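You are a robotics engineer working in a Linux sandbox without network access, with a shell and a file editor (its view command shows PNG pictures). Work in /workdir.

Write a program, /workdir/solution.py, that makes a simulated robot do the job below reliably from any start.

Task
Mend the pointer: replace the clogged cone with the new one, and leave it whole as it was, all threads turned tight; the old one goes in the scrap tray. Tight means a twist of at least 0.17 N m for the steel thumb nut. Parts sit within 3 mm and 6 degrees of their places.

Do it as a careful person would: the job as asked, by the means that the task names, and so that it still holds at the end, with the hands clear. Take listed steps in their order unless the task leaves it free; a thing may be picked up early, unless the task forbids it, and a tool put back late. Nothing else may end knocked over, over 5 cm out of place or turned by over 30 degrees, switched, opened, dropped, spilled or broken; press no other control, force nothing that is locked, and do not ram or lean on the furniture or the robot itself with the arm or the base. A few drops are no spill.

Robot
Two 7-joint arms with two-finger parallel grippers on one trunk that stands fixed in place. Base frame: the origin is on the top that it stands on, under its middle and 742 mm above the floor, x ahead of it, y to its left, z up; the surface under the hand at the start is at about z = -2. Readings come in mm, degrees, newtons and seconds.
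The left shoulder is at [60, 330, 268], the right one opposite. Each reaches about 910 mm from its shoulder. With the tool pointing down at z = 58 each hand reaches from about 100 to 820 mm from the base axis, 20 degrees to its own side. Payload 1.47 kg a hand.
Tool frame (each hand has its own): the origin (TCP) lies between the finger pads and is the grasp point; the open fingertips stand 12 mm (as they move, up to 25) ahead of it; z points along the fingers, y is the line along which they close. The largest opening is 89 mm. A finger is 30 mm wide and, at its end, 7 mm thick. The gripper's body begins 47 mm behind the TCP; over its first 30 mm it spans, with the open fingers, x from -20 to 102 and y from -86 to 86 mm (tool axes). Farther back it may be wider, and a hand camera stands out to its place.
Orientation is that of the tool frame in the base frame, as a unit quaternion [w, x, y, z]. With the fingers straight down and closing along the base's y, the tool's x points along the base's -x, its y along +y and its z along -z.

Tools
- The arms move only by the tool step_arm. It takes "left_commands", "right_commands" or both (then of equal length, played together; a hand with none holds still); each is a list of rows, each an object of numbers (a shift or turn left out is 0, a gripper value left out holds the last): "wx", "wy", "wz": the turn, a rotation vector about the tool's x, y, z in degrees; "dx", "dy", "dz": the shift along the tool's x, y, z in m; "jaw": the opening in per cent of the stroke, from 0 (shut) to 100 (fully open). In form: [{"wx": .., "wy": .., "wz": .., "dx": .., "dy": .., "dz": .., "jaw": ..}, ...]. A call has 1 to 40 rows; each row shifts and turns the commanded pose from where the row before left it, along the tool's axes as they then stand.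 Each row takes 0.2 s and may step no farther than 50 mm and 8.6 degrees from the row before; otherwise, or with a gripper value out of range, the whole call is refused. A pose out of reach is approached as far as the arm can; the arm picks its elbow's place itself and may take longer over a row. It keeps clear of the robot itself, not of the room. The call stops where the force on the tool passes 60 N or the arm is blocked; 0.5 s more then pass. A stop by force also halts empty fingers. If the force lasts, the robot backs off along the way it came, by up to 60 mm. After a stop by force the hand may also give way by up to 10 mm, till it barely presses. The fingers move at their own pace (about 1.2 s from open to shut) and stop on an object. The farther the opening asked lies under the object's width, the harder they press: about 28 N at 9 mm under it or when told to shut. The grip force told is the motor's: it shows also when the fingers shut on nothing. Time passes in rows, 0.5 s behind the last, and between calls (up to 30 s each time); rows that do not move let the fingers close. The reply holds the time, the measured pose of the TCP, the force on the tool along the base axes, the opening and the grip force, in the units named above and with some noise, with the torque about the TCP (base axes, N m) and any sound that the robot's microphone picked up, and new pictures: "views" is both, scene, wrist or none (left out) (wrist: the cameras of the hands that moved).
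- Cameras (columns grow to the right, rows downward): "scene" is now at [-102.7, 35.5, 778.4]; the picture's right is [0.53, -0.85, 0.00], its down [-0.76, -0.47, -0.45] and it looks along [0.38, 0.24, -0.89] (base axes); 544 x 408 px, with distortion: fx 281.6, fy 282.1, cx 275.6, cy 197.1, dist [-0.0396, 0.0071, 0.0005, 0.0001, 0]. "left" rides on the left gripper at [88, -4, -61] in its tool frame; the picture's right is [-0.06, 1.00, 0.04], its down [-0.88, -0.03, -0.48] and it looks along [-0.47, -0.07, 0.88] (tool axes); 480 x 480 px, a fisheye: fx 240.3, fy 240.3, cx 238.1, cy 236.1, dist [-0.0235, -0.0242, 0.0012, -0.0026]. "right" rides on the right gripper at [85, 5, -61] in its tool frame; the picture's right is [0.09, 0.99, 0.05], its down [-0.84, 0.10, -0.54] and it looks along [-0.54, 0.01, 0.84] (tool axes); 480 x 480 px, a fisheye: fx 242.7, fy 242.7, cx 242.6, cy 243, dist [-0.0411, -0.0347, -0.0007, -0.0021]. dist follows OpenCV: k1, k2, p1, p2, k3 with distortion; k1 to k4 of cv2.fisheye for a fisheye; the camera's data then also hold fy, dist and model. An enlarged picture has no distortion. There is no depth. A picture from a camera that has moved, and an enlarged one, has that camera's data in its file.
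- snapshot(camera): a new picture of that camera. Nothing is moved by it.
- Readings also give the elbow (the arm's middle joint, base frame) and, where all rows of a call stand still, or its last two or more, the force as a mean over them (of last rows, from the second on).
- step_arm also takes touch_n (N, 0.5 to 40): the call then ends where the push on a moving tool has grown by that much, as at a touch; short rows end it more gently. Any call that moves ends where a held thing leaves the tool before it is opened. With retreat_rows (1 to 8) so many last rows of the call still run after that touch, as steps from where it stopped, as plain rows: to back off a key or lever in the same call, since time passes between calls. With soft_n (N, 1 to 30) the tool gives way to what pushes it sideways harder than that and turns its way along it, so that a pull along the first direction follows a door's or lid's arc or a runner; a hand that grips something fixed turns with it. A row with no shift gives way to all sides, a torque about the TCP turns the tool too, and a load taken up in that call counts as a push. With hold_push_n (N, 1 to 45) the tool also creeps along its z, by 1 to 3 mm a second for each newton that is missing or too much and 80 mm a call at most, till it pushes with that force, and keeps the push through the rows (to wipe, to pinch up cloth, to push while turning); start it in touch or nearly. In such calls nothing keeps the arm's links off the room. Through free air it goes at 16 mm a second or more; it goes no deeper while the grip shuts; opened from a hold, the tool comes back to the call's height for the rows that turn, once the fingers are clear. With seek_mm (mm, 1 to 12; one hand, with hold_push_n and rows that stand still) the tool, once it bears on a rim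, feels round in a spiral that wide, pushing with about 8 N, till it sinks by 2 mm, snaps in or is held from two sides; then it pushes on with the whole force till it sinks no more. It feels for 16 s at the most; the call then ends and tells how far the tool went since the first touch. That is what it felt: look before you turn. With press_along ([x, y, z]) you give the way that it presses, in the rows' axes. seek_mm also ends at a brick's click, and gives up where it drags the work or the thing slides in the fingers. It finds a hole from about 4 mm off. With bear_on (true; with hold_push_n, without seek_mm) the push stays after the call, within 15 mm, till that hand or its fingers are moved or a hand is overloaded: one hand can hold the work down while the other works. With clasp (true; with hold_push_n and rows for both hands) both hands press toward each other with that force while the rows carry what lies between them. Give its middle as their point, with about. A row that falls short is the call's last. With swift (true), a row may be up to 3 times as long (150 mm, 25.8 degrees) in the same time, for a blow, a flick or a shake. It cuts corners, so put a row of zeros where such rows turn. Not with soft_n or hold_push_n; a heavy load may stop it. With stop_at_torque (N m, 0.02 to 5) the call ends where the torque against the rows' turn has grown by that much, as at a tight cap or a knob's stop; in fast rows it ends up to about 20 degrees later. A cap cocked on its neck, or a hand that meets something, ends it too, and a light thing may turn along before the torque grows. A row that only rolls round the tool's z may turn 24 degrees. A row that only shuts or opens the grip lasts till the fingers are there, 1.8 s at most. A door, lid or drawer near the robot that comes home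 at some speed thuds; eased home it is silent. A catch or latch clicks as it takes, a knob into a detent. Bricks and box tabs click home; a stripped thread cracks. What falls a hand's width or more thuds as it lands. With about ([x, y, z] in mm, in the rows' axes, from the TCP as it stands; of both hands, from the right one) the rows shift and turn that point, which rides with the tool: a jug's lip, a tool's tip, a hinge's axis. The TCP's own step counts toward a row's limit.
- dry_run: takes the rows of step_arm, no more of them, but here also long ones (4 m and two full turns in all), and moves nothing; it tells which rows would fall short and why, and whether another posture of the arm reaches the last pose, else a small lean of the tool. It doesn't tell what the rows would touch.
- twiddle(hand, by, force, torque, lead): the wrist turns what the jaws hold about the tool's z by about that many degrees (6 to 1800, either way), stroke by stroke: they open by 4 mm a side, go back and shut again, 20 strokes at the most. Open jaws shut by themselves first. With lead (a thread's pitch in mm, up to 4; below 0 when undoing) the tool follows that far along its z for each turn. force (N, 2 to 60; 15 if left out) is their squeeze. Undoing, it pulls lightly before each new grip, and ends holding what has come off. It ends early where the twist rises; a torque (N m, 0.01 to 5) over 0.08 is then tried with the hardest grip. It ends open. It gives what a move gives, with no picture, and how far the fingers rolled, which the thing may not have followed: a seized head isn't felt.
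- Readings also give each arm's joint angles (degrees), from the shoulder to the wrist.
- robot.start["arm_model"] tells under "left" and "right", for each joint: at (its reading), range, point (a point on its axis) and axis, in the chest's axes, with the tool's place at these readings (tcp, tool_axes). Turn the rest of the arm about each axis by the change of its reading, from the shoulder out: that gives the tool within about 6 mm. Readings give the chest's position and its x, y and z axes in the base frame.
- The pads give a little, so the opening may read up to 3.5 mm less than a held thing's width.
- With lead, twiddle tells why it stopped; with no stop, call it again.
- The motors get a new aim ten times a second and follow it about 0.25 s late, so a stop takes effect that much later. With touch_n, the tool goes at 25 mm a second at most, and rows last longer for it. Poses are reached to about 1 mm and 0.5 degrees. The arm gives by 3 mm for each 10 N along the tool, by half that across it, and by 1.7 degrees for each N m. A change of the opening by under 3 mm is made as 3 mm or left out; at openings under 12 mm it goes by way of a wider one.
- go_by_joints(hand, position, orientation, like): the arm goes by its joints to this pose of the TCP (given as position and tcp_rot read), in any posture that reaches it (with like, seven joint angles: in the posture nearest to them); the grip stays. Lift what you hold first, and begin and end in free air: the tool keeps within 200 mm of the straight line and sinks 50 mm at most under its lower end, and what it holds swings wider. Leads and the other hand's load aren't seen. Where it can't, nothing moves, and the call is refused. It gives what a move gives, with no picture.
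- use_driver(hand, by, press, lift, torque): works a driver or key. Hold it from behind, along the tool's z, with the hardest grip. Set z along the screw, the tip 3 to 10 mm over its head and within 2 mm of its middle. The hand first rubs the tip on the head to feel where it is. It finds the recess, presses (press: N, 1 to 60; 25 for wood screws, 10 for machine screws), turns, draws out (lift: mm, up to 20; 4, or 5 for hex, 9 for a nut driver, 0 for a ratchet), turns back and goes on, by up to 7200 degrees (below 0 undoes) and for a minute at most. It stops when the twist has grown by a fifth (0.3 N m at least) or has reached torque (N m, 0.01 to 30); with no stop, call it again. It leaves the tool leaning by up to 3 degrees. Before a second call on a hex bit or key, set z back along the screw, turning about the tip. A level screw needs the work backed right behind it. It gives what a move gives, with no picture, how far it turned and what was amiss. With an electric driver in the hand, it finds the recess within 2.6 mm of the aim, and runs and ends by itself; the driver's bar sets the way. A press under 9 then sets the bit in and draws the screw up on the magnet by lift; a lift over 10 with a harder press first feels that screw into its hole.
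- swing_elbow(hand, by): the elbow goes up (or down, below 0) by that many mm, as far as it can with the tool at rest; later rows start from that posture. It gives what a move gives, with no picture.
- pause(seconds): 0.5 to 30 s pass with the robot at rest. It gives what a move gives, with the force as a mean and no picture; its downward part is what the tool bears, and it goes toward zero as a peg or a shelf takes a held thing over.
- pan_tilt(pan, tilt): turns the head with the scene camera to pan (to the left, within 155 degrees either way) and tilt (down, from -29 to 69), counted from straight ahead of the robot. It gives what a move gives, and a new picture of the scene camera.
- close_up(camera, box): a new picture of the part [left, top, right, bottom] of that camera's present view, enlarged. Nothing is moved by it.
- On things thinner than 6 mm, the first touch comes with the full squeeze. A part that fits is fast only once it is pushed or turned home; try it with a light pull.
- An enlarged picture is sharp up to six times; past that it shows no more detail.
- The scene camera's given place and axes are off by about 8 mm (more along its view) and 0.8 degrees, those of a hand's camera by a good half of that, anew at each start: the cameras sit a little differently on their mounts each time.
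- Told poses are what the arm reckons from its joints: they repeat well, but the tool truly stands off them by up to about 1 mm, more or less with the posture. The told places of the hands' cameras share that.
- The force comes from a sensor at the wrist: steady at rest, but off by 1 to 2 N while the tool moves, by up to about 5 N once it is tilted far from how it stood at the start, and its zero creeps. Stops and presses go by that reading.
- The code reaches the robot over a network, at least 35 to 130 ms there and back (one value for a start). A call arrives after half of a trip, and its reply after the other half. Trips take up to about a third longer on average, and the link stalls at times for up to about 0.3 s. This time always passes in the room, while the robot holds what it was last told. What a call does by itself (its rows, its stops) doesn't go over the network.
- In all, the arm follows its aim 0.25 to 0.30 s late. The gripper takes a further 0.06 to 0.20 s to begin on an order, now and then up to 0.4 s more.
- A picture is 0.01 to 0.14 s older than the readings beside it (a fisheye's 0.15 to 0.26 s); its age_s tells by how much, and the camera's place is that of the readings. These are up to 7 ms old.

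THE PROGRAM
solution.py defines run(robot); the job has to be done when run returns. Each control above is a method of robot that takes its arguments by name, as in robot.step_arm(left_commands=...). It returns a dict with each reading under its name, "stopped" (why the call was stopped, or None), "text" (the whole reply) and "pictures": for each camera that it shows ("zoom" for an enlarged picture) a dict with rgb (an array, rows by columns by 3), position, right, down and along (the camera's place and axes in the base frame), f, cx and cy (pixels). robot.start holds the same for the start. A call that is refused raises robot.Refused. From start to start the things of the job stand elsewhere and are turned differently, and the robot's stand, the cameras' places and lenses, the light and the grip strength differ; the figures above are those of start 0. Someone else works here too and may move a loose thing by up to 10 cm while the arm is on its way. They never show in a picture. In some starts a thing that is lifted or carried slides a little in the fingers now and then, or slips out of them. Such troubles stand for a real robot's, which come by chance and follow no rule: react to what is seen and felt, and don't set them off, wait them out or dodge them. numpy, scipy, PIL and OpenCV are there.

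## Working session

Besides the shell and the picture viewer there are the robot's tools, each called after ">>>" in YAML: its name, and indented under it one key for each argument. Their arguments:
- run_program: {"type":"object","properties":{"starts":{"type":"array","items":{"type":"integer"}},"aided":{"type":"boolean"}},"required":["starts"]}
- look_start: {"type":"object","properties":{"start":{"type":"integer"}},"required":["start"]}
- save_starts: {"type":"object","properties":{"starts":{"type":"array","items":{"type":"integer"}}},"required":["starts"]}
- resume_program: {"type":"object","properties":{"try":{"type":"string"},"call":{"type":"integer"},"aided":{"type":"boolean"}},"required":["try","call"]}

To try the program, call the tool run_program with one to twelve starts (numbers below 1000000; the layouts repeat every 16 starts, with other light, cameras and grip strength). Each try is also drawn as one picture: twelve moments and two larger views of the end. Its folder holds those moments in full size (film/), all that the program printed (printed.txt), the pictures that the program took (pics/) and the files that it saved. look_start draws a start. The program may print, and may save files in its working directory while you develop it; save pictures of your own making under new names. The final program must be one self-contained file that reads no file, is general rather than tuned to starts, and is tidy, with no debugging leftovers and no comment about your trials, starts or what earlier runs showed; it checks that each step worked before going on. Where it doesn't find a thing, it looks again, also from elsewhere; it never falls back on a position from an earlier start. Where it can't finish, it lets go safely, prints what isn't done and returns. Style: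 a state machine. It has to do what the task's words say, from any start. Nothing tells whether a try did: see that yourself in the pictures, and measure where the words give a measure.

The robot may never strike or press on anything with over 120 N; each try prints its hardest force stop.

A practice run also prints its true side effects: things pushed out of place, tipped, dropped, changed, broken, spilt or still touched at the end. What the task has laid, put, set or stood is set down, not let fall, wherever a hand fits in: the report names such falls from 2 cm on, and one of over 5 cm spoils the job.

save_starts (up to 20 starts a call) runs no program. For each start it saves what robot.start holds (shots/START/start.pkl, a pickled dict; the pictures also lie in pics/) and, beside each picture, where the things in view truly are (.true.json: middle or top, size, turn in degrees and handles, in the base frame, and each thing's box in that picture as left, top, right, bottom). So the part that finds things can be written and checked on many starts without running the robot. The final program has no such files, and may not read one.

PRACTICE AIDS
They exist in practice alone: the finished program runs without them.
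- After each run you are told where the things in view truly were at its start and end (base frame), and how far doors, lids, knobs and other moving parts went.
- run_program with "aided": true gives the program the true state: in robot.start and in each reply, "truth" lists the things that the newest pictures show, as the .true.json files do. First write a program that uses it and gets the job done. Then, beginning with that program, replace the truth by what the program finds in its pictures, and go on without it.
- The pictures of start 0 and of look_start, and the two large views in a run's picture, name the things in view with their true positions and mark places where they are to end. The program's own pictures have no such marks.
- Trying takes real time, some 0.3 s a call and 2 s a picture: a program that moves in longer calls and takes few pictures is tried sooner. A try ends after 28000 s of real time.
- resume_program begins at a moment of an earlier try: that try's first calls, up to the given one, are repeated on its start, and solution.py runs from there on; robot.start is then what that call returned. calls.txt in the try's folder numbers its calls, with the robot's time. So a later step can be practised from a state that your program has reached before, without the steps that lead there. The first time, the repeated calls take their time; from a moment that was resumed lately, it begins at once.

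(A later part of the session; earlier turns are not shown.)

```bash
cd /workdir && ls && wc -l src/*.py && cat mk.sh && cat src/g_job.py
```

```text
dev
mk.sh
mont.py
pics
runs
shots
solution.py
src
start0
   78 src/a_geometry.py
  197 src/b_arm.py
  334 src/c_vision.py
   23 src/d_shapes.py
   45 src/e_table.py
  436 src/f_bench.py
  553 src/g_job.py
 1666 total
#!/bin/bash
# mk.sh [final]: builds solution.py from src/, with tracing unless "final"
cd /workdir; if [ "$1" = final ]; then cat src/*.py > solution.py; else cat src/*.py dev/trace.py $@ > solution.py; fi; python3 -c "import solution" && wc -l solution.py


# ---------------------------------------------------------------- the job

State = Enum("State", "SURVEY MEASURE PLAN MAKE_ROOM PULL_HOOD UNDO_NUT LIFT_OFF PARK SCRAP FETCH "
                      "SET_ON TIGHTEN PRESS_HOOD SLIDE_BACK CHECK RECOVER FIND PICK_UP STAND_UP "
                      "GIVE_UP DONE")


class Job:
    """The state machine: each state's method does a step, checks it, and names the next state."""

    WORN, MENDED = [OLD, COLLAR, NUT, HOOD], [NEW, COLLAR, NUT, HOOD]
    TIGHT, TWIST = 0.17, 0.24       # N m: what is asked of the nut, and what is aimed at
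    LEANS = -12.0, 66.0     # of the hand, as it takes a fallen part and as it stands it up
    ROOMY = 192.0       # nearer than this to the arm's foot, the hand cannot turn

    def __init__(self, robot):
        self.bench = Bench(robot)
        self.hand, self.holder, self.eye = self.bench.hand, self.bench.holder, self.bench.eye
        self.stack = list(self.WORN)        # the parts on the base
        self.slack = 0.0        # how far the nut stands above its seat
        self.measured = self.undone = self.scrapped = self.tight = self.pressed = False
        self.home = self.tube = self.hood_yaw = None
        self.visits, self.troubles = Counter(), Counter()

    def run(self):
        state = State.SURVEY
        while state is not State.DONE:
            self.visits[state] += 1
            if self.troubles[state] > 6 or self.visits[state] > 90:
                state = State.GIVE_UP
            try:
                state = getattr(self, state.name.lower())()
            except Trouble as trouble:
                print(f"{state.name}: {trouble}")
                self.troubles[state] += 1
                state = State.RECOVER

    # ------------------------------------------------ shared moves

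    @property
    def pointer(self):
        return self.bench.bodies[BASE]

    def width(self, part):
        return 2 * part.radius * self.bench.size

    def grasp_height(self, part):
        """Height of the TCP above a held part's foot."""
        return part.hold * self.bench.size + tip_lead(self.width(part))

    def seat(self, part):
        return (part.seat + (self.slack if part is NUT else 0)) * self.bench.size

    def goal(self, part):
        return self.bench.bodies[TRAY if part is OLD else BASE].place

    def wished_yaw(self):
        """With the hood in the hand: the yaw that turns its tube to the side where it was."""
        load = self.bench.load
        return self.hand.yaw - azimuth(load.axes[:, 0]) if load.shape is HOOD else None

    def straddle(self, part, thing, foot, wish=None):
        """Brings the open fingers round a part, at the height foot on a thing; returns its body."""
        bench, hand = self.bench, self.hand
        height = foot + self.grasp_height(part)
        body = bench.visit(thing, height, self.width(part) + 18, wish)
        hand.move(body.top + 45 * UP, step=15)
        if not bench.look_at(thing, 5):
            raise Trouble(f"the {thing.name} is no longer under the hand")
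        body = bench.bodies[thing]
        hand.move(at_height(body.place, hand.aim[2] - 10))
        if hand.feel_to(body.place + height * UP, 5, force=5):
            raise Trouble(f"the fingers met something on their way round the {part.name}")
        turn = bench.tube_bearing(body) - self.tube if part is HOOD and self.measured else 0
        return Body(part, body.place + foot * UP, bench.size, turned(turn * UP))

    def shut_on(self, part):
        hand = self.hand
        hand.set_jaws(self.width(part) - 12)
        if not -3.5 < hand.width - self.width(part) < 1.5:
            raise Trouble(f"the fingers shut to {hand.width:.1f} mm, which is not the {part.name}")

    def clasp(self, body):
        """Shuts the fingers on a body, and notes how it sits in them."""
        hand, part = self.hand, body.shape
        self.shut_on(part)
        across = hand.axes[:, 1]
        body = body.moved_to(body.place + across * (across @ (hand.position - body.place)))
        view = self.eye.close(body.middle, part.radius + 0.4 * part.height + 8)
        body = fit(body, [view], freedoms(1, 1, 0, 0.01))
        self.bench.bodies.pop(part, None)
        self.bench.grip = body.carried(hand.pose, Bench.TOOL)

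    def check_grip(self):
        """Looks how the held part sits now; tells whether that is still fit for fine work."""
        bench, hand = self.bench, self.hand
        body, axes = bench.load, hand.axes
        part = body.shape
        if hand.width < self.width(part) - 10:
            raise Trouble(f"the {part.name} has left the fingers")
        view = self.eye.close(body.middle - 3 * UP, part.radius + 0.4 * part.height + 10)
        places = body.place - np.arange(-5, 0.7 * (part.height - part.hold), 0.5)[:, None] * UP
        freedom = np.zeros((4, 7))
        freedom[:3, :3], freedom[3, 4:] = (0.5 * axes[:, 0], 0.4 * axes[:, 1], 2 * UP), 2 * axes[:, 1]
        seen = fit(body.moved_to(places[agreement(body, [view], places, 0.6).argmax()]), [view], freedom)
        drift = np.linalg.norm(view.project(seen.middle) - view.project(body.middle))
        if seen.support > 0.45 and drift > 0.25 * view.pixels_per_mm(body.middle):
            bench.grip = seen.carried(hand.pose, Bench.TOOL)
        return (seen.support > 0.45 and seen.tilt < 3 and hand.width > self.width(part) - 2.5
                and bench.grip.place[2] < self.grasp_height(part) + 5)

    def let_go(self):
        self.bench.grip = None
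        self.hand.set_jaws(self.hand.width + 14)

    def set_down(self, place):
        """Lowers the held part till it rests at a place, and lets go; returns its body."""
        bench, hand, spot = self.bench, self.hand, self.bench.ground(place)
        target = hand.position + spot - bench.load.bottom
        hand.move(at_height(target, hand.aim[2]))
        touched = hand.feel_to(target + 6 * UP, 5) or hand.feel_to(target - 8 * UP, 1.2, 3)
        body = bench.load
        if not touched or body.bottom[2] > spot[2] + 12:
            raise Trouble(f"the {body.shape.name} did not come down where it should")
        self.let_go()
        return body.moved_to(body.place + (spot - body.bottom) * UP)

    def stacked(self, parts):
        """The pointer's shape with these parts on it."""
        shape = BASE
        for part in [HOOD] if HOOD in parts else parts:
            shape = shape.under(part, self.slack if part is NUT else 0)
        return shape

    def locate(self, part, last):
        bench = self.bench
        bench.retrace(part, last)
        if part is OLD:
            self.scrapped = bench.in_tray(bench.bodies[OLD].middle)
            if self.scrapped:
                del bench.bodies[OLD]

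    def fallen(self):
        return next((body for body in self.bench.bodies.values() if body.tilt > 20), None)

    def hold_base(self):
        """Has the second hand press the base down; returns the span of yaws that keep clear of it."""
        reach, bearing = self.hand.polar(self.bench.visit(BASE, 95, 70).place)
        self.holder.apply(self.bench)
        rolls = wrap(self.holder.toward - 180 - bearing) + np.array([-45, 45])
        return bearing + np.clip(rolls, *self.hand.rolls(reach))

    def touch_hood(self):
        """Sets the fingertips on the hood, either side of its tube; returns the height of its top."""
        bench, hand = self.bench, self.hand
        top = bench.visit(BASE, 120, 22, self.tube).top
        tube = bench.tube_bearing(self.pointer)
        yaw = hand.yaw + wrap(2 * (tube - hand.yaw)) / 2
        hand.move(top + 55 * UP, downward(yaw), 15)
        if not hand.feel_to(top + 5 * UP, 1.4, 3):
            raise Trouble("the hood's top is not felt where it is seen")
        return hand.position[2] - tip_lead(hand.width)

    def slide_pointer(self, place):
        """Slides the closed pointer by its hood, taken as low as can be so that it does not tip."""
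        bench, hand, start = self.bench, self.hand, self.pointer.place
        bearing = hand.polar(start)[1]
        bench.travel(hand.foot + self.ROOMY * heading(bearing), bearing - 140, Arm.STROKE)
        above, beside = (hand.aim, hand.aim_axes), start - 13 * heading(hand.yaw)
        hand.move(beside + 150 * UP, hand.aim_axes @ turned((0, -18, 0)), 20)
        hand.feel_to(beside + 85 * UP, 5) or hand.feel_to(beside + 30 * UP, 2)
        if hand.aim[2] > start[2] + 84:
            raise Trouble("the fingers met something on their way round the hood")
        hand.move(hand.aim + 4 * UP)
        self.shut_on(HOOD)
        hand.move(hand.aim + UP)
        offset = hand.position - start
        for _ in range(2):
            hand.feel_to(hand.aim + at_height(place + offset - hand.position, 0), 3, force=28)
        self.pointer.place = at_height(hand.position - offset, start[2])
        hand.move(at_height(hand.position, hand.aim[2]))
        self.let_go()
        hand.play_freely(hand.rows_to(hand.aim + 95 * UP, step=15) + hand.rows_to(*above))
        if apart(self.pointer.place, place) > 8:
            raise Trouble("the pointer does not slide")

    def nut_pose(self, yaw):
        return (self.pointer.place + (self.seat(NUT) + self.grasp_height(NUT)) * UP), downward(yaw)

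    def regrip_rows(self, yaw):
        hand, width = self.hand, self.width(NUT)
        return ([hand.jaw_row(width + 8)] + hand.rows_to(*self.nut_pose(yaw))
                + [hand.jaw_row(width - 12)])

    def turn_rows(self, yaw):
        """Rows that turn the gripped nut to a yaw and follow its thread."""
        self.slack = np.clip(self.slack + PITCH * wrap(yaw - self.hand.yaw) / 360, 0, THREAD)
        return self.hand.rows_to(*self.nut_pose(yaw))

    # ------------------------------------------------ states

    def survey(self):
        hand = self.hand
        for arm in (hand, self.holder.arm):
            arm.move(at_height(arm.aim, Bench.HIGH + 40), opening=Arm.STROKE)
        self.holder.prepare()
        hand.take_posture(hand.foot + 300 * heading(-5) + (Bench.HIGH + 10) * UP, downward(-95),
                          [5, -35, 0, 130, 0, 82, 90])
        self.bench.search(BASE, BASE.under(HOOD))
        return State.MEASURE

    def measure(self):
        """Finds the camera's mount and the pointer's size from all round, and heights by a touch."""
        bench, hand, eye = self.bench, self.hand, self.eye
        pointer, views, sightings = self.pointer, [], []
        reach, bearing = hand.polar(pointer.place)
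        centre = hand.foot + max(reach, 185) * heading(bearing)
        bench.travel(centre, bearing - 90, Arm.STROKE, z=bench.z + 230)
        for roll, z, ahead in ((-90, 230, 0), (-60, 190, -20), (-60, 145, 0), (-105, 160, 60),
                               (-105, 145, 0), (-150, 145, 0), (-150, 190, 0)):
            hand.sweep(centre + ahead * heading(bearing + roll) + (bench.z + z) * UP, bearing + roll)
            views.append(eye.close(pointer.middle, 85))
            places = pointer.place + disc(30, 2)
            sightings.append(places[agreement(pointer, views[-1:], places, 2.5).argmax()])
        mount = eye.mount.copy()
        pointer = fit(pointer.moved_to(np.median(sightings, axis=0)), views,
                      freedoms(10, 10, 10, 0.03, 0, 0, 0, 4, 4, 0, 0.5, 0.5, 0.5),
                      (9, 7, 4, 2, 1, 0.6, 0.4, 0.4), mount)
        if pointer.support < 0.6:
            raise Trouble("the views of the pointer do not agree")
        eye.mount, bench.bodies[BASE] = mount, pointer
        bench.z, bench.size = pointer.place[2], pointer.size
        bench.remap()
        if hand.polar(pointer.place)[0] < self.ROOMY - 10:
            return State.MAKE_ROOM
        error = self.touch_hood() - pointer.top[2]
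        self.tube = bench.tube_bearing(self.pointer)
        eye.mount[2] -= error
        bench.z += error
        self.pointer.place[2] = bench.z
        bench.remap()
        for thing in (NEW, TRAY):
            if not bench.recognise(thing, thing):
                bench.search(thing, thing)
        self.measured = True
        return State.PLAN

    def plan(self):
        """Names the next step from what is on the base and in the hand."""
        bench, load = self.bench, self.bench.load
        self.pointer.shape = self.stacked(self.stack)
        if load:
            ready = OLD not in self.stack and bench.suits(self.goal(load.shape))
            if ready and load.shape is OLD:
                return State.SCRAP
            if load.tilt > 30:
                return State.STAND_UP
            return State.SET_ON if ready else State.PARK
        if bench.stray:
            return State.FIND
        if self.fallen():
            return State.PICK_UP
        if self.stack == self.WORN:
            return State.PULL_HOOD
        if OLD in self.stack:
            return State.LIFT_OFF if self.undone else State.UNDO_NUT
        if NUT in self.stack and not self.tight:
            return State.TIGHTEN
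        if self.stack != self.MENDED or not self.scrapped:
            return State.FETCH
        if not self.pressed:
            return State.PRESS_HOOD
        return State.CHECK if self.home is None else State.SLIDE_BACK

    def make_room(self):
        if self.home is None:
            self.home = self.pointer.place.copy()
        bearing = self.hand.polar(self.pointer.place)[1]
        self.slide_pointer(self.hand.foot + self.ROOMY * heading(bearing))
        return State.MEASURE

    def pull_hood(self):
        hand = self.hand
        wish = self.hold_base().mean()
        body = self.straddle(HOOD, BASE, self.seat(HOOD), wish)
        self.hood_yaw, tare = hand.yaw, hand.force
        self.clasp(body)
        start = hand.position
        hand.press(-40, tare, until=lambda: hand.position[2] > start[2] + 4)
        hand.move(start + 14 * UP, step=3)
        if not self.check_grip():
            raise Trouble("the hood has slid in the fingers")
        self.holder.withdraw()
        self.stack.remove(HOOD)
        return State.PLAN

    def undo_nut(self):
        hand, (first, last) = self.hand, self.hold_base()
        self.straddle(NUT, BASE, self.seat(NUT), (first + last) / 2)
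        for _ in range(int(1200 / (last - first))):
            rows = []
            for _ in range(3):
                rows += self.regrip_rows(first) + self.turn_rows(last)
            hand.play_freely(rows)
            if self.slack > 0.8 * THREAD and not hand.feel_to(hand.aim + 3.5 * UP, 1, force=5):
                self.slack = THREAD
                hand.play_freely(hand.rows_to(*self.nut_pose(hand.yaw), 1))
                self.let_go()
                self.undone = True
                self.holder.withdraw()
                return State.PLAN
        raise Trouble("the nut does not come off")

    def lift_off(self):
        hand, part = self.hand, self.stack[-1]
        self.bench.suit_posture(self.pointer.place, self.goal(part))
        self.clasp(self.straddle(part, BASE, self.seat(part)))
        top = hand.aim[2] + (SPINDLE - 1) * self.bench.size - self.seat(part)
        for _ in range(4):
            if not hand.feel_to(at_height(hand.aim, top), 4, 9):
                break
            hand.resync()
        else:
            self.undone = part is not NUT
            raise Trouble(f"the {part.name} sticks on the spindle")
        if not self.check_grip():
            raise Trouble(f"the {part.name} has slid in the fingers")
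        self.stack.remove(part)
        return State.PLAN

    def park(self):
        bench, part = self.bench, self.bench.grip.shape
        spot = bench.parking_spot(part, self.goal(part))
        bench.travel(spot, bench.best_yaw(spot + self.grasp_height(part) * UP, self.width(part) + 18,
                                          wish=self.wished_yaw()))
        self.check_grip()
        bench.bodies[part] = Body(part, self.set_down(spot).bottom, bench.size)
        bench.rise()
        if not bench.look_at(part, 10):
            bench.stray = bench.bodies.pop(part)
        return State.PLAN

    def scrap(self):
        bench = self.bench
        tray = bench.visit(TRAY, 32, self.width(OLD) + 14, ahead=20)
        self.check_grip()
        bench.stray = self.set_down(tray.place)
        return State.FIND

    def fetch(self):
        part = self.MENDED[len(self.stack)] if self.scrapped else OLD
        self.bench.suit_posture(self.bench.bodies[part].place, self.goal(part))
        wish = None
        if part is HOOD:
            hood = self.bench.visit(HOOD, self.grasp_height(HOOD), self.width(HOOD) + 18)
            wish = self.hood_yaw + self.bench.tube_bearing(hood) - self.tube
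        self.clasp(self.straddle(part, part, 0, wish))
        return State.PLAN

    def set_on(self):
        bench, hand, part = self.bench, self.hand, self.bench.grip.shape
        wish = self.wished_yaw()
        bench.visit(BASE, self.seat(part) + self.grasp_height(part), self.width(part) + 14, wish, 30)
        if not self.check_grip() or (wish is not None and abs(wrap(wish - hand.yaw)) > 2.5):
            return State.PARK
        if not bench.look_at(BASE, 5):
            raise Trouble("the pointer is no longer under the hand")
        guide = NUT if part is HOOD else TIP
        guide = Body(guide, self.pointer.point(guide.seat * UP), bench.size)
        guide = fit(guide, [self.eye.close(guide.middle, 20, bench.load)], freedoms(0.5, 0.5),
                    (1, 0.5, 0.3))
        start = guide.top + 3 * UP - hand.aim_axes @ bench.grip.place
        drop = guide.top[2] + 3 - bench.z - self.seat(part)
        bench.rise(start[2] + 3)
        hand.move(at_height(start, hand.aim[2]), step=15)
        for shift in [0, *1.5 * heading(np.arange(0, 360, 60)), *3 * heading(np.arange(0, 360, 36))]:
            hand.move(start + shift, step=6)
            if not (hand.feel_to(hand.aim - 8 * UP, 1.2, 11)
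                    or hand.feel_to(hand.aim - drop * UP, 2, 7)):
                raise Trouble(f"the {part.name} does not come to rest on the pointer")
            firm = self.check_grip()
            if bench.load.place[2] < bench.z + self.seat(part) + 3:
                self.let_go()
                self.stack.append(part)
                return State.PLAN
            hand.move(start + shift, step=5)
            if not firm:
                raise Trouble(f"the {part.name} has tilted or slid in the fingers")
        raise Trouble(f"the {part.name} does not go on")

    def tighten(self):
        hand, (last, first) = self.hand, self.hold_base()
        self.straddle(NUT, BASE, self.seat(NUT), (first + last) / 2)
        for _ in range(int(3600 / (first - last))):
            hand.play_freely(self.regrip_rows(first))
            if hand.play(self.turn_rows(last), stop_at_torque=0.09):
                break
        else:
            raise Trouble("the nut does not come to its seat")
        self.slack, twist, twists = 0.0, 0.0, [0.0]
        hand.play_freely(self.regrip_rows(first))
        for yaw in np.arange(first, last, -3.0):
            hand.play_freely(self.turn_rows(yaw - 3))
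            twists.append(hand.read("torque")[2])
            twist = max(twist, np.mean(twists[-2:]))
            if twist > self.TWIST:
                break
        self.let_go()
        if twist < self.TIGHT + 0.02:
            raise Trouble(f"the nut takes only {twist:.2f} N m")
        print(f"The nut is tightened with {twist:.2f} N m.")
        self.tight = True
        self.bench.rise()
        self.holder.withdraw()
        return State.PLAN

    def press_hood(self):
        hand = self.hand
        self.touch_hood()
        tare, start = hand.force, hand.position
        hand.press(48, tare, until=lambda: hand.heard("snap"))
        hand.play(hand.rows_to(start + 3 * UP, step=4))
        hand.move(start + 3 * UP, opening=22)
        hand.feel_to(start - 8 * UP, 1.2, 3)
        gap = hand.position[2] - tip_lead(hand.width) - self.pointer.top[2]
        if gap > 0.7:
            raise Trouble(f"the hood stands {gap:.1f} mm above its seat")
        self.pressed = True
        return State.PLAN

    def slide_back(self):
        self.slide_pointer(self.home)
        self.home = None
        return State.PLAN

    def check(self):
        """Takes a last look at the pointer and into the tray, and clears the hand."""
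        bench = self.bench
        bench.visit(BASE, 150, 70)
        self.locate(OLD, bench.visit(TRAY, 150, 70).place)
        if not self.scrapped:
            return State.PLAN
        print("The pointer is mended, and the clogged cone is in the scrap tray.")
        return State.DONE

    def recover(self):
        """Gets both hands free again, and notes a part that has left the fingers."""
        bench, hand, load = self.bench, self.hand, self.bench.load
        hand.play([{}, {}])
        if load and hand.width < self.width(load.shape) - 10:
            bench.grip, bench.stray = None, load
        elif load and load.shape in self.stack:
            hand.feel_to(hand.aim - 70 * UP, 2.5, force=6)
            bench.grip, bench.stray = None, load
        if not bench.grip:
            hand.set_jaws(hand.width + (22 if load else 6))
        hand.move(hand.aim + 30 * UP, step=10)
        bench.rise()
        hand.move(hand.aim, downward(hand.yaw))
        self.holder.withdraw()
        return State.PLAN if self.measured else State.SURVEY

    def find(self):
        """Looks where a part has come to rest: on its seat, in the tray or on the table."""
        bench, part, last = self.bench, self.bench.stray.shape, self.bench.stray.bottom
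        under = [other for other in self.stack if other is not part]
        self.stack = under
        if apart(last, self.pointer.place) < 40:
            bench.travel(self.pointer.place, self.hand.yaw, Arm.STROKE)
            scores = []
            for parts in (under, under + [part]):
                self.pointer.shape = self.stacked(parts)
                scores.append(agreement(self.pointer, [self.eye.close(self.pointer.middle, 70)],
                                        self.pointer.place + disc(6, 0.7), 0.7).max())
            if scores[1] > scores[0]:
                self.stack = under + [part]
        self.pointer.shape = self.stacked(self.stack)
        if part not in self.stack:
            self.locate(part, last)
        bench.stray = None
        return State.PLAN

    def pick_up(self):
        """Takes a fallen part across its axis, if there is room with its top toward the camera."""
        bench, hand, body = self.bench, self.hand, self.fallen()
        part, opening = body.shape, self.width(body.shape) + 14
        if hand.polar(body.middle)[0] > 260:
            bench.change_posture(Posture.PLAIN)
        bench.suit_posture(body.middle)
        yaws, gaps = bench.yaws(body.middle + 17 * UP, opening, part)
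        turns = wrap(yaws + 180 - azimuth(body.axes[:, 2])) * (body.tilt < 170)
        best = np.argmax(np.minimum(gaps, 10) - abs(wrap(2 * turns)) / 4 - 5 * (abs(turns) > 90))
        yaw, backward = yaws[best], abs(turns[best]) > 90 and part is not COLLAR
        body = body.lying(body.bottom, body.tilt, yaw if backward else yaw + 180)
        axes = downward(yaw) @ turned((0, self.LEANS[0], 0))
        pads = np.clip(part.waist - 15, -9, 0), 0, tip_lead(self.width(part)) - 8
        p = body.point(part.waist * UP) - axes @ pads
        p[2] = max(p[2], body.bottom[2] + 1.5 - (hand_points(self.width(part)) @ axes[2]).min())
        bench.travel(p, yaw, opening)
        hand.move(p + 70 * UP, axes, 15)
        if not bench.look_at(part, 3):
            bench.stray = bench.bodies.pop(part)
            return State.RECOVER
        if hand.feel_to(p, 4) and hand.aim[2] > p[2] + 3:
            bench.stray = bench.bodies.pop(part)
            raise Trouble(f"the fingers met something on their way round the {part.name}")
        self.shut_on(part)
        bench.bodies.pop(part)
        bench.grip = body.carried(hand.pose, Bench.TOOL)
        hand.move(p + 25 * UP, step=8)
        hand.move(p + 35 * UP, downward(yaw))
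        return State.PLAN

    def stand_up(self):
        """Tips the held part toward upright, or else lays it where it can be taken better."""
        bench, hand, part = self.bench, self.hand, self.bench.grip.shape
        flat, over = (turned((0, lean, 0)) for lean in self.LEANS)
        tipped = bench.grip.carried(Bench.TOOL, (hand.aim, downward(0) @ over))
        found = tipped.tilt < bench.load.tilt - 10 and bench.leaning_spot(over)
        if found:
            spot, yaw = found
        else:
            spot = bench.parking_spot(part, hand.foot + 330 * heading(hand.polar(hand.aim)[1]), 265)
            yaw = bench.best_yaw(spot + 30 * UP, self.width(part) + 14)
        bench.travel(spot, yaw)
        hand.move(hand.aim, downward(yaw) @ (over if found else flat))
        bench.stray = self.set_down(spot)
        return State.RECOVER

    def give_up(self):
        """Sets down what is held, clears both hands, and tells what is left undone."""
        bench, hand = self.bench, self.hand
        steps = [self.recover, lambda: bench.grip and self.park(),
                 lambda: bench.grip and hand.feel_to(at_height(hand.aim, bench.z), 3),
                 self.let_go, bench.rise, self.holder.withdraw]
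        for step in steps:
            try:
                step()
            except Trouble as trouble:
                print(f"GIVE_UP: {trouble}")
        done = {"the clogged cone into the scrap tray": self.scrapped,
                **{f"the {part.name} on": part in self.stack and OLD not in self.stack
                   for part in self.MENDED},
                "the nut tight": self.tight, "the hood pressed home": self.pressed,
                "the pointer back in its place": self.home is None, "the last look": False}
        print("Not done: " + "; ".join(step for step in done if not done[step]) + ".")
        return State.DONE


def run(robot):
    Job(robot).run()
```

```bash
cd /workdir && cat src/f_bench.py
```

```text
class Eye:
    """The camera on the working hand."""

    def __init__(self, arm):
        self.arm, self.mount = arm, np.zeros(6)
        self.first = View(arm.robot.start["pictures"][arm.side], arm.pose)

    def view(self, picture, load):
        place, axes = self.arm.pose
        view = View(picture, (place, axes))
        view.correct(self.mount)
        half, tip = self.arm.width / 2, tip_lead(self.arm.width) + 2
        for side in (1, -1):
            finger = [(x, side * (half + y), z) for x in (-17, 17)
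                      for y, z in ((-1.5, tip), (12, tip), (-1.5, -45), (55, -30))]
            view.hide(place + finger @ axes.T)
        if load is not None:
            view.hide(load.changed(np.array([0, 0, 0, 0.08])).surface)
        return view

    def wide(self, load=None):
        """A whole picture; load is a held body that is in the way."""
        side = self.arm.side
        return self.view(self.arm.call("snapshot", camera=side)["pictures"][side], load)

    def close(self, point, reach, load=None):
        """An enlarged picture of what lies within reach of a point."""
        (place, axes), (first_place, first_axes) = self.arm.pose, self.first.tool
        point = first_place + first_axes @ axes.T @ (point - place)
        self.first.correct(self.mount)
        frame = np.array(self.first.clear.shape[::-1])
        half = np.clip(reach * self.first.pixels_per_mm(point), frame.min() / 12, frame.min() / 3)
        middle = np.clip(self.first.project(point), half, frame - half)
        box = [int(edge) for edge in np.r_[middle - half, middle + half]]
        return self.view(self.arm.call("close_up", camera=self.arm.side, box=box)["pictures"]["zoom"],
                         load)


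# ---------------------------------------------------------------- getting about and looking

class Bench:
    """Where things are, and how the working hand gets to them and finds them."""

    TOOL = np.zeros(3), np.eye(3)
    SURVEYS = (12, -22, -56), (-70, -40, -5, 30), (50, 12, -22, -56, -80)
    LOW, HIGH = 40.0, 335.0         # over the small things, and over everything on the table

    def __init__(self, robot):
        readings = dict(robot.start)
        self.hand = Arm(robot, "left", readings)
        self.holder = Holder(Arm(robot, "right", readings))
        self.eye = Eye(self.hand)
        self.table, self.view, self.ever_bare = None, None, False
        self.z, self.size = 0.0, 1.0
        self.bodies = {}        # what stands on the table
        self.stray = None       # a part that has to be looked for, as it was last known
        self.grip = None        # the held body, in the tool's frame

    @property
    def load(self):
        return self.grip and self.grip.carried(self.TOOL, self.hand.pose)

    def overhang(self):
        """How far the fingers or their load reach below the TCP."""
        return max(25, self.grip.surface[:, 2].max()) if self.grip else 25

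    def clearance(self, points, but=None):
        """The least gap between the points (last axes) and the things, the walls and the arm's post."""
        table, height = self.table, points[..., 2] - self.z
        gaps = [table.at(table.to_wall, points) + 10,
                np.maximum(table.at(table.to_tall, points) + height / 3, height - 300),
                apart(points, self.hand.foot) - 75]
        for thing, body in self.bodies.items():
            if thing is not but:
                girth = body.shape.girth(np.clip(height - 10, 6, body.shape.height - 6))
                top = body.top[2] + body.shape.crest
                gaps.append(np.maximum(apart(points, body.place) - girth, points[..., 2] - top))
        return np.min(gaps, axis=(0, -1))

    def yaws(self, p, opening, but=None):
        """The yaws that the hand can take at p, and the room that each leaves it."""
        reach, bearing = self.hand.polar(p)
        yaws = bearing + np.arange(*self.hand.rolls(reach))
        points = p + np.array([hand_points(opening) @ downward(yaw).T for yaw in yaws])
        return yaws, self.clearance(points, but)

    def best_yaw(self, p, opening, but=None, wish=None):
        """The yaw nearest to the wish that leaves the hand room at p."""
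        yaws, gaps = self.yaws(p, opening, but)
        wish = self.hand.polar(p)[1] - 100 if wish is None else wish
        return yaws[np.argmax(np.minimum(gaps, 18) - 0.1 * abs(wrap(yaws - wish)))]

    def in_tray(self, points):
        tray = self.bodies[TRAY]
        return (np.abs((points - tray.place) @ tray.axes) < TRAY.surface[0])[..., :2].all(-1)

    def ground(self, p):
        """The spot under a point, on the table or on the tray's floor."""
        return at_height(p, self.z + (3.5 if self.in_tray(p) else 0))

    def free_spots(self, part, goal, nearest=185):
        """Bare places, the best first, to set a part down on its way to a goal."""
        hand, table = self.hand, self.table
        spots = table.cells[::3, ::3][table.room[::3, ::3] > part.radius + 20]
        reach, bearing = hand.polar(spots)
        onward = np.max([np.minimum(posture.margin(reach, bearing) - 12,
                                    posture.margin(*hand.polar(goal))) for posture in Posture], axis=0)
        wrists = spots + 130 * heading(bearing - 25) + 220 * UP
        margins = [hand.posture.margin(reach, bearing) - 12, onward, reach - nearest, 450 - reach,
                   self.clearance(wrists[:, None]) - 15]
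        for thing, body in self.bodies.items():
            wanted = 120 if {HOOD, BASE, TRAY} & {part, thing} else 68
            margins.append((apart(spots, body.place) - wanted) / 2)
        want = -np.minimum(margins, 0).sum(0)
        cost = apart(spots, goal) + 40 * want
        return spots[want < 20][np.argsort(cost[want < 20])]

    def parking_spot(self, part, goal, nearest=185):
        for spot in self.free_spots(part, goal, nearest):
            if self.yaws(spot + (part.hold + 23) * UP, 2 * part.radius + 18)[1][-125:].max() > 14:
                return spot
        raise Trouble(f"no free place is seen for the {part.name}")

    def leaning_spot(self, lean):
        """A spot and a yaw for setting the load down with the hand leaning far over, or None."""
        hand, table, part = self.hand, self.table, self.grip.shape
        wrist = 115 * heading(np.arange(0, 360, 45)) - 250 * UP
        outside = np.vstack([hand_points(hand.width + 14), wrist[wrist[:, 0] > -60], -320 * UP]) @ lean.T
        for spot in self.free_spots(part, hand.aim)[:400:3]:
            for yaw in hand.polar(spot)[1] - np.array([90, 60, 120, 270, 300, 240]):
                points = spot + 22 * UP + outside @ downward(yaw).T
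                low = points[points[:, 2] < self.z + 45]
                if (hand.roll(spot, yaw) > hand.rolls(300)[0] and self.clearance(points) > 12
                        and table.at(table.room, low).min() > 8
                        and hand.reaches(hand.path(spot + 100 * UP, yaw, 60)[::-2][::-1]
                                         + [(spot + z * UP, downward(yaw) @ lean) for z in (100, 10)])):
                    return spot, yaw
        return None

    def rise(self, z=None):
        """Lifts the hand straight up, by default till it clears the pointer."""
        z = self.z + 130 + self.overhang() if z is None else z
        if self.hand.aim[2] < z - 1:
            self.hand.move(at_height(self.hand.aim, z), step=20)

    def suits(self, place):
        return self.hand.posture.margin(*self.hand.polar(place)) > -5

    def suit_posture(self, *places):
        """Changes the arm's posture if the places need it, and another one suits them all."""
        margins = {posture: posture.margin(*self.hand.polar(np.array(places))).min()
                   for posture in Posture}
        if margins[self.hand.posture] < 0 < max(margins.values()) and not self.grip:
            self.change_posture(max(margins, key=margins.get))

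    def change_posture(self, posture):
        hand = self.hand

        def station(kind):
            return hand.foot + (300 if kind is Posture.PLAIN else 230) * heading(-45) + 330 * UP

        if posture is not hand.posture:
            self.rise(330)
            hand.sweep(station(hand.posture), -135)
            hand.take_posture(station(posture), downward(-135), posture.value)

    def carry(self, p, yaw):
        """Takes the load over a place, nowhere higher than it has to be."""
        hand = self.hand
        sag = (0, 0, self.grip.shape.height - self.grip.shape.hold - 8)      # as far as it might slide
        outside = np.vstack([hand_points(hand.width), self.grip.surface, self.grip.surface + sag])
        heights = self.z + self.overhang() + np.arange(self.LOW, 170, 5)
        poses, least = [(hand.aim, hand.aim_axes)] * 3 + hand.path(p, yaw, 20), []
        for point, axes in poses:
            points = at_height(point, 0) + outside @ axes.T + heights[:, None, None] * UP
            least.append(heights[np.minimum(self.clearance(points), 12).argmax()])
        rows = []
        for (point, axes), z in zip(poses, ndimage.maximum_filter1d(least, 3)):
            rows += hand.rows_to(at_height(point, z), axes, 25)
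        hand.play_freely(rows + [{}])

    def travel(self, p, yaw, opening=None, ahead=0.0, z=None):
        """Takes the hand over a place, or some way ahead of it."""
        hand = self.hand
        self.suit_posture(p)
        p = p + ahead * heading(yaw)
        if self.grip:
            self.carry(p, yaw)
            return
        self.rise()
        z = self.z + 155 if z is None else z
        if hand.aim[2] > z + 60:
            reach, bearing = hand.polar(p)
            hand.sweep(hand.foot + max(reach, 225) * heading(bearing) + (z + 40) * UP, yaw, opening)
        hand.sweep(at_height(p, z), yaw, opening)

    def survey(self, bearings):
        """Maps the table from high above, at some bearings from the arm's foot."""
        hand, views = self.hand, []
        self.holder.withdraw()
        self.rise(self.HIGH)
        for bearing in bearings:
            p, yaw = hand.foot + 300 * heading(bearing) + self.HIGH * UP, bearing - 90
            if bearing < 15 or self.clearance(p + hand_points(89) @ downward(yaw).T) > 60:
                hand.sweep(p, yaw)
                views.append(self.eye.wide(self.load))
        self.table = Table(views, self.z)
        self.ever_bare = self.ever_bare | (self.table.room > 0)

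    def remap(self):
        """Draws the map anew once the camera's mount and the table's height are better known."""
        for view in self.table.views:
            view.correct(self.eye.mount)
        self.table = Table(self.table.views, self.z)

    def recognise(self, thing, shape):
        """Picks a thing out on the map; tells whether it is there."""
        table = self.table
        reach = apart(table.cells, self.hand.foot)
        places = table.cells[(table.room < 10) & (table.room > -shape.radius - 30)
                             & (table.to_wall > 10) & (reach > 100) & (reach < 620)
                             & (apart(table.cells, 0) > 100)]
        for other, body in self.bodies.items():
            if other is not thing:
                places = places[apart(places, body.place) > 0.6 * (shape.radius + body.shape.radius)]
        trials = [Body(shape, places[0], self.size, turned(yaw * UP))
                  for yaw in (range(0, 180, 10) if thing is TRAY else [0])]
        scores = np.array([table.likeness(trial, places) for trial in trials])
        if thing is NEW:
            scores *= table.blueness(places[:, None] + shape.ring(-7) + 25 * UP) < -0.4
        trial, place = np.unravel_index(scores.argmax(), scores.shape)
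        if scores.max() < (0.3 if thing is NEW else 0.5):
            return False
        self.bodies[thing] = trials[trial].moved_to(places[place])
        return True

    def search(self, thing, shape):
        """Looks for a thing all over the table, if need be from more and more places."""
        for bearings in self.SURVEYS:
            self.survey(bearings)
            if self.recognise(thing, shape):
                return
        raise Trouble(f"the {thing.name} is not found")

    def hide_known(self, views):
        for view in views:
            for thing, body in self.bodies.items():
                for low, high in ((0, FLANGE), (FLANGE + 1, 200)) if thing is not TRAY else ():
                    heights = body.shape.surface[:, 2]
                    if heights.max() > low:
                        view.hide(body.surface[(heights >= low * (thing is BASE)) & (heights <= high)])

    def examine(self, part, spot):
        """Looks from two sides how a part lies near a spot; tells whether it is there."""
        hand, spot, views = self.hand, self.ground(spot), []
        self.bodies.pop(part, None)
        reach, bearing = hand.polar(spot)
        post = hand.foot + max(np.clip(230, reach - 40, reach + 40), 185) * heading(bearing)
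        self.suit_posture(post)
        for roll in (-70, -150):
            self.travel(post, self.best_yaw(post + 150 * UP, 70, wish=bearing + roll), 70)
            views.append(self.eye.close(spot + 12 * UP, part.height / 2 + 40))
        self.hide_known(views)
        guesses, shifts = [], disc(28, 1.5)
        for tilt in part.rests:
            for toward in range(0, 360, 15 if tilt % 180 else 360):
                body = Body(part, spot, self.size).lying(spot, tilt, toward)
                scores = agreement(body, views, body.place + shifts, 1.3)
                guesses.append((scores.max(), body.moved_to(body.place + shifts[scores.argmax()])))
        bodies = [fit(body, views, freedoms(2, 2, 0, 0, 0, 0, 8 * (1 < body.tilt < 179)))
                  for _, body in sorted(guesses, key=lambda guess: guess[0])[-6:]]
        scores = [agreement(body, views, body.place[None], 0.6)[0] for body in bodies]
        body = bodies[np.argmax(scores)]
        red = np.median([view.pick(view.tones, view.project((body.surface + body.middle) / 2))
                         for view in views] @ np.array([1, 0, -1])) > 0.35
        if max(scores) < 0.55 or red != (part is NEW):
            return False
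        self.bodies[part] = body
        return True

    def retrace(self, part, last):
        """Finds a part that has fallen or was moved from its last place."""
        if self.examine(part, last):
            return
        tried = [last]
        for bearings in self.SURVEYS:
            self.survey(bearings)
            table = self.table
            self.hide_known(table.views)
            reach = apart(table.cells, self.hand.foot)
            places = table.cells[((table.depth(self.ever_bare) > -8) | self.in_tray(table.cells))
                                 & (reach > 90) & (reach < 620)]
            scores = agreement(Body(part, last, self.size), table.views, places, 3.0)
            scores /= 1 + (apart(places, last) / 400) ** 2
            for _ in range(4):
                scores[apart(places[:, None], np.array(tried)).min(1) < 22] = 0
                tried.append(places[scores.argmax()])
                if self.examine(part, tried[-1]):
                    return
        raise Trouble(f"the {part.name} is not found")

    def look_at(self, thing, spread):
        """Measures a thing near its expected place; tells whether it is there."""
        body = self.bodies[thing]
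        extent = np.hypot(body.shape.radius, 0.4 * body.shape.height) + spread
        self.view = view = self.eye.close(body.middle, 1.1 * extent, self.load)
        slack = 3.0 if thing is TRAY else 1.0
        places = body.place + disc(spread, slack)
        scores = agreement(body, [view], places, slack)
        body = body.moved_to(places[scores.argmax()])
        if thing is TRAY:
            body = fit(body, [view], freedoms(4, 4, 0, 0.03, 0, 0, 5), (8, 5, 3, 3))
        else:
            body = fit(body, [view], freedoms(2, 2))
        if scores.max() < (0.45 if thing in (BASE, TRAY) else 0.6):
            return False
        self.bodies[thing] = body
        return True

    def visit(self, thing, height, opening, wish=None, ahead=0.0):
        """Hovers over a thing, wherever it has got to, turned for work at a height above it."""
        for _ in range(3):
            body = self.bodies[thing]
            self.suit_posture(body.place)
            self.travel(body.place, self.best_yaw(body.place + height * UP, opening, thing, wish),
                        opening, ahead)
            if self.look_at(thing, 15):
                return self.bodies[thing]
            if thing not in (BASE, TRAY):
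                self.stray = self.bodies.pop(thing)
                break
            self.search(thing, body.shape)
        raise Trouble(f"the {thing.name} is not seen at its place")

    def tube_bearing(self, body):
        """The side of the hood's top on which its tube stands, in the last close picture."""
        bearings = np.arange(0, 360, 1.5)
        places = body.top + TUBE_OFFSET * self.size * heading(bearings)
        return bearings[agreement(Body(TUBE, body.top, self.size), [self.view], places, 1.0).argmax()]


class Holder:
    """The second hand, whose shut fingertips press on the flange of the pointer's base."""

    DIP, PUSH = 45.0, 32.0

    def __init__(self, arm):
        self.arm, self.toward, self.bearing = arm, None, False

    @property
    def way(self):
        """The way to push: the leaning arm yields unevenly, which makes the force upright."""
        return -UP * np.cos(np.radians(19)) - heading(self.toward) * np.sin(np.radians(19))

    def rest(self, bearing=10.0):
        """Waits out of the way, with the wrist turned up and away from the mast."""
        arm = self.arm
        home, axes = arm.foot + 340 * heading(bearing) + Bench.HIGH * UP, leaning(bearing, self.DIP)
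        if self.toward is not None:
            arm.move(home, axes)
        arm.take_posture(home, axes, [bearing - 20, -35, 10, 135, -150, -38, 60])
        self.toward = None

    def prepare(self):
        self.arm.take_posture(self.arm.foot + 300 * heading(40) + (Bench.HIGH + 20) * UP,
                              downward(-20), [40, -35, 0, 130, 0, 82, -120])
        self.rest(40)
        self.toward = 40
        self.rest()

    def pose(self, pointer, toward, gap, lift):
        """The tool's pose with its fingertips a gap off the pointer's side, and lifted off its flange."""
        axes = leaning(toward, self.DIP)
        wall = max(pointer.shape.girth(FLANGE + 10), 20) * pointer.size
        tips = pointer.point(FLANGE * UP) - (wall + gap) * heading(toward) + (lift + 3.7) * UP
        return tips - tip_lead(0) * axes[:, 2], axes

    def approach(self, pointer, toward):
        return [self.pose(pointer, toward, gap, lift) for gap, lift in ((30, 120), (20, 35), (0, -5))]

    def choose_side(self, bench):
        """A direction that suits both arms and keeps the hand off the things around."""
        pointer, table = bench.bodies[BASE], bench.table
        natural, bearing = self.arm.polar(pointer.place)[1], bench.hand.polar(pointer.place)[1]

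        def cost(toward):
            p, axes = self.pose(pointer, toward, 6, 0)
            points = p + hand_points(20)[8:] @ axes.T
            low_points = points[points[:, 2] < bench.z + 45]
            gap = min(bench.clearance(points, BASE),
                      table.at(table.room, low_points[apart(low_points, pointer.place) > 85]).min())
            roll = toward - 180 - bearing
            return (abs(toward - natural) + 2 * abs(roll - np.clip(roll, -130, -65))
                    + 2 * np.clip(8 - gap, 0, 16)
                    + 10 * max(110 - apart(points, bench.hand.foot).min(), 0))

        for toward in sorted(natural + np.arange(-25, 36, 5), key=cost):
            if self.arm.reaches(self.approach(pointer, toward)):
                return toward
        raise Trouble("the holding hand has no way to the base")

    def apply(self, bench):
        arm, pointer = self.arm, bench.bodies[BASE]
        self.toward = self.choose_side(bench)

        def at(gap, lift):
            return self.pose(pointer, self.toward, gap, lift)[0]

        for pose in self.approach(pointer, self.toward)[:2]:
            arm.move(*pose, opening=0)
        arm.resync()
        tare = arm.force
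        if arm.feel_to(at(10, 4), 5, force=6):
            raise Trouble("the holding hand met something above the base")
        # Brushing the hood and drawing back leaves the fingertips on the narrow flat of the flange.
        arm.play_freely(arm.rows_to(at(1.5, 4), step=2) + [{}, {}] + arm.rows_to(at(3.3, 4)))
        if not arm.feel_to(at(3.3, -5), 1):
            raise Trouble("the holding hand does not feel the base")
        self.bearing = True
        arm.play([{}] * 15, hold_push_n=self.PUSH, press_along=(self.way @ arm.axes).tolist(),
                 bear_on=True)
        if (arm.force - tare)[2] < 0.7 * self.PUSH:
            raise Trouble("the holding hand has no firm purchase on the base")

    def withdraw(self):
        if self.toward is None:
            return
        arm, back = self.arm, -heading(self.toward)
        if self.bearing:
            self.bearing = False
            arm.move(arm.aim - 35 * self.way, step=5)
        arm.resync()
        arm.move(at_height(arm.aim + 30 * back, max(arm.aim[2], 150)), step=20)
        self.rest()
```

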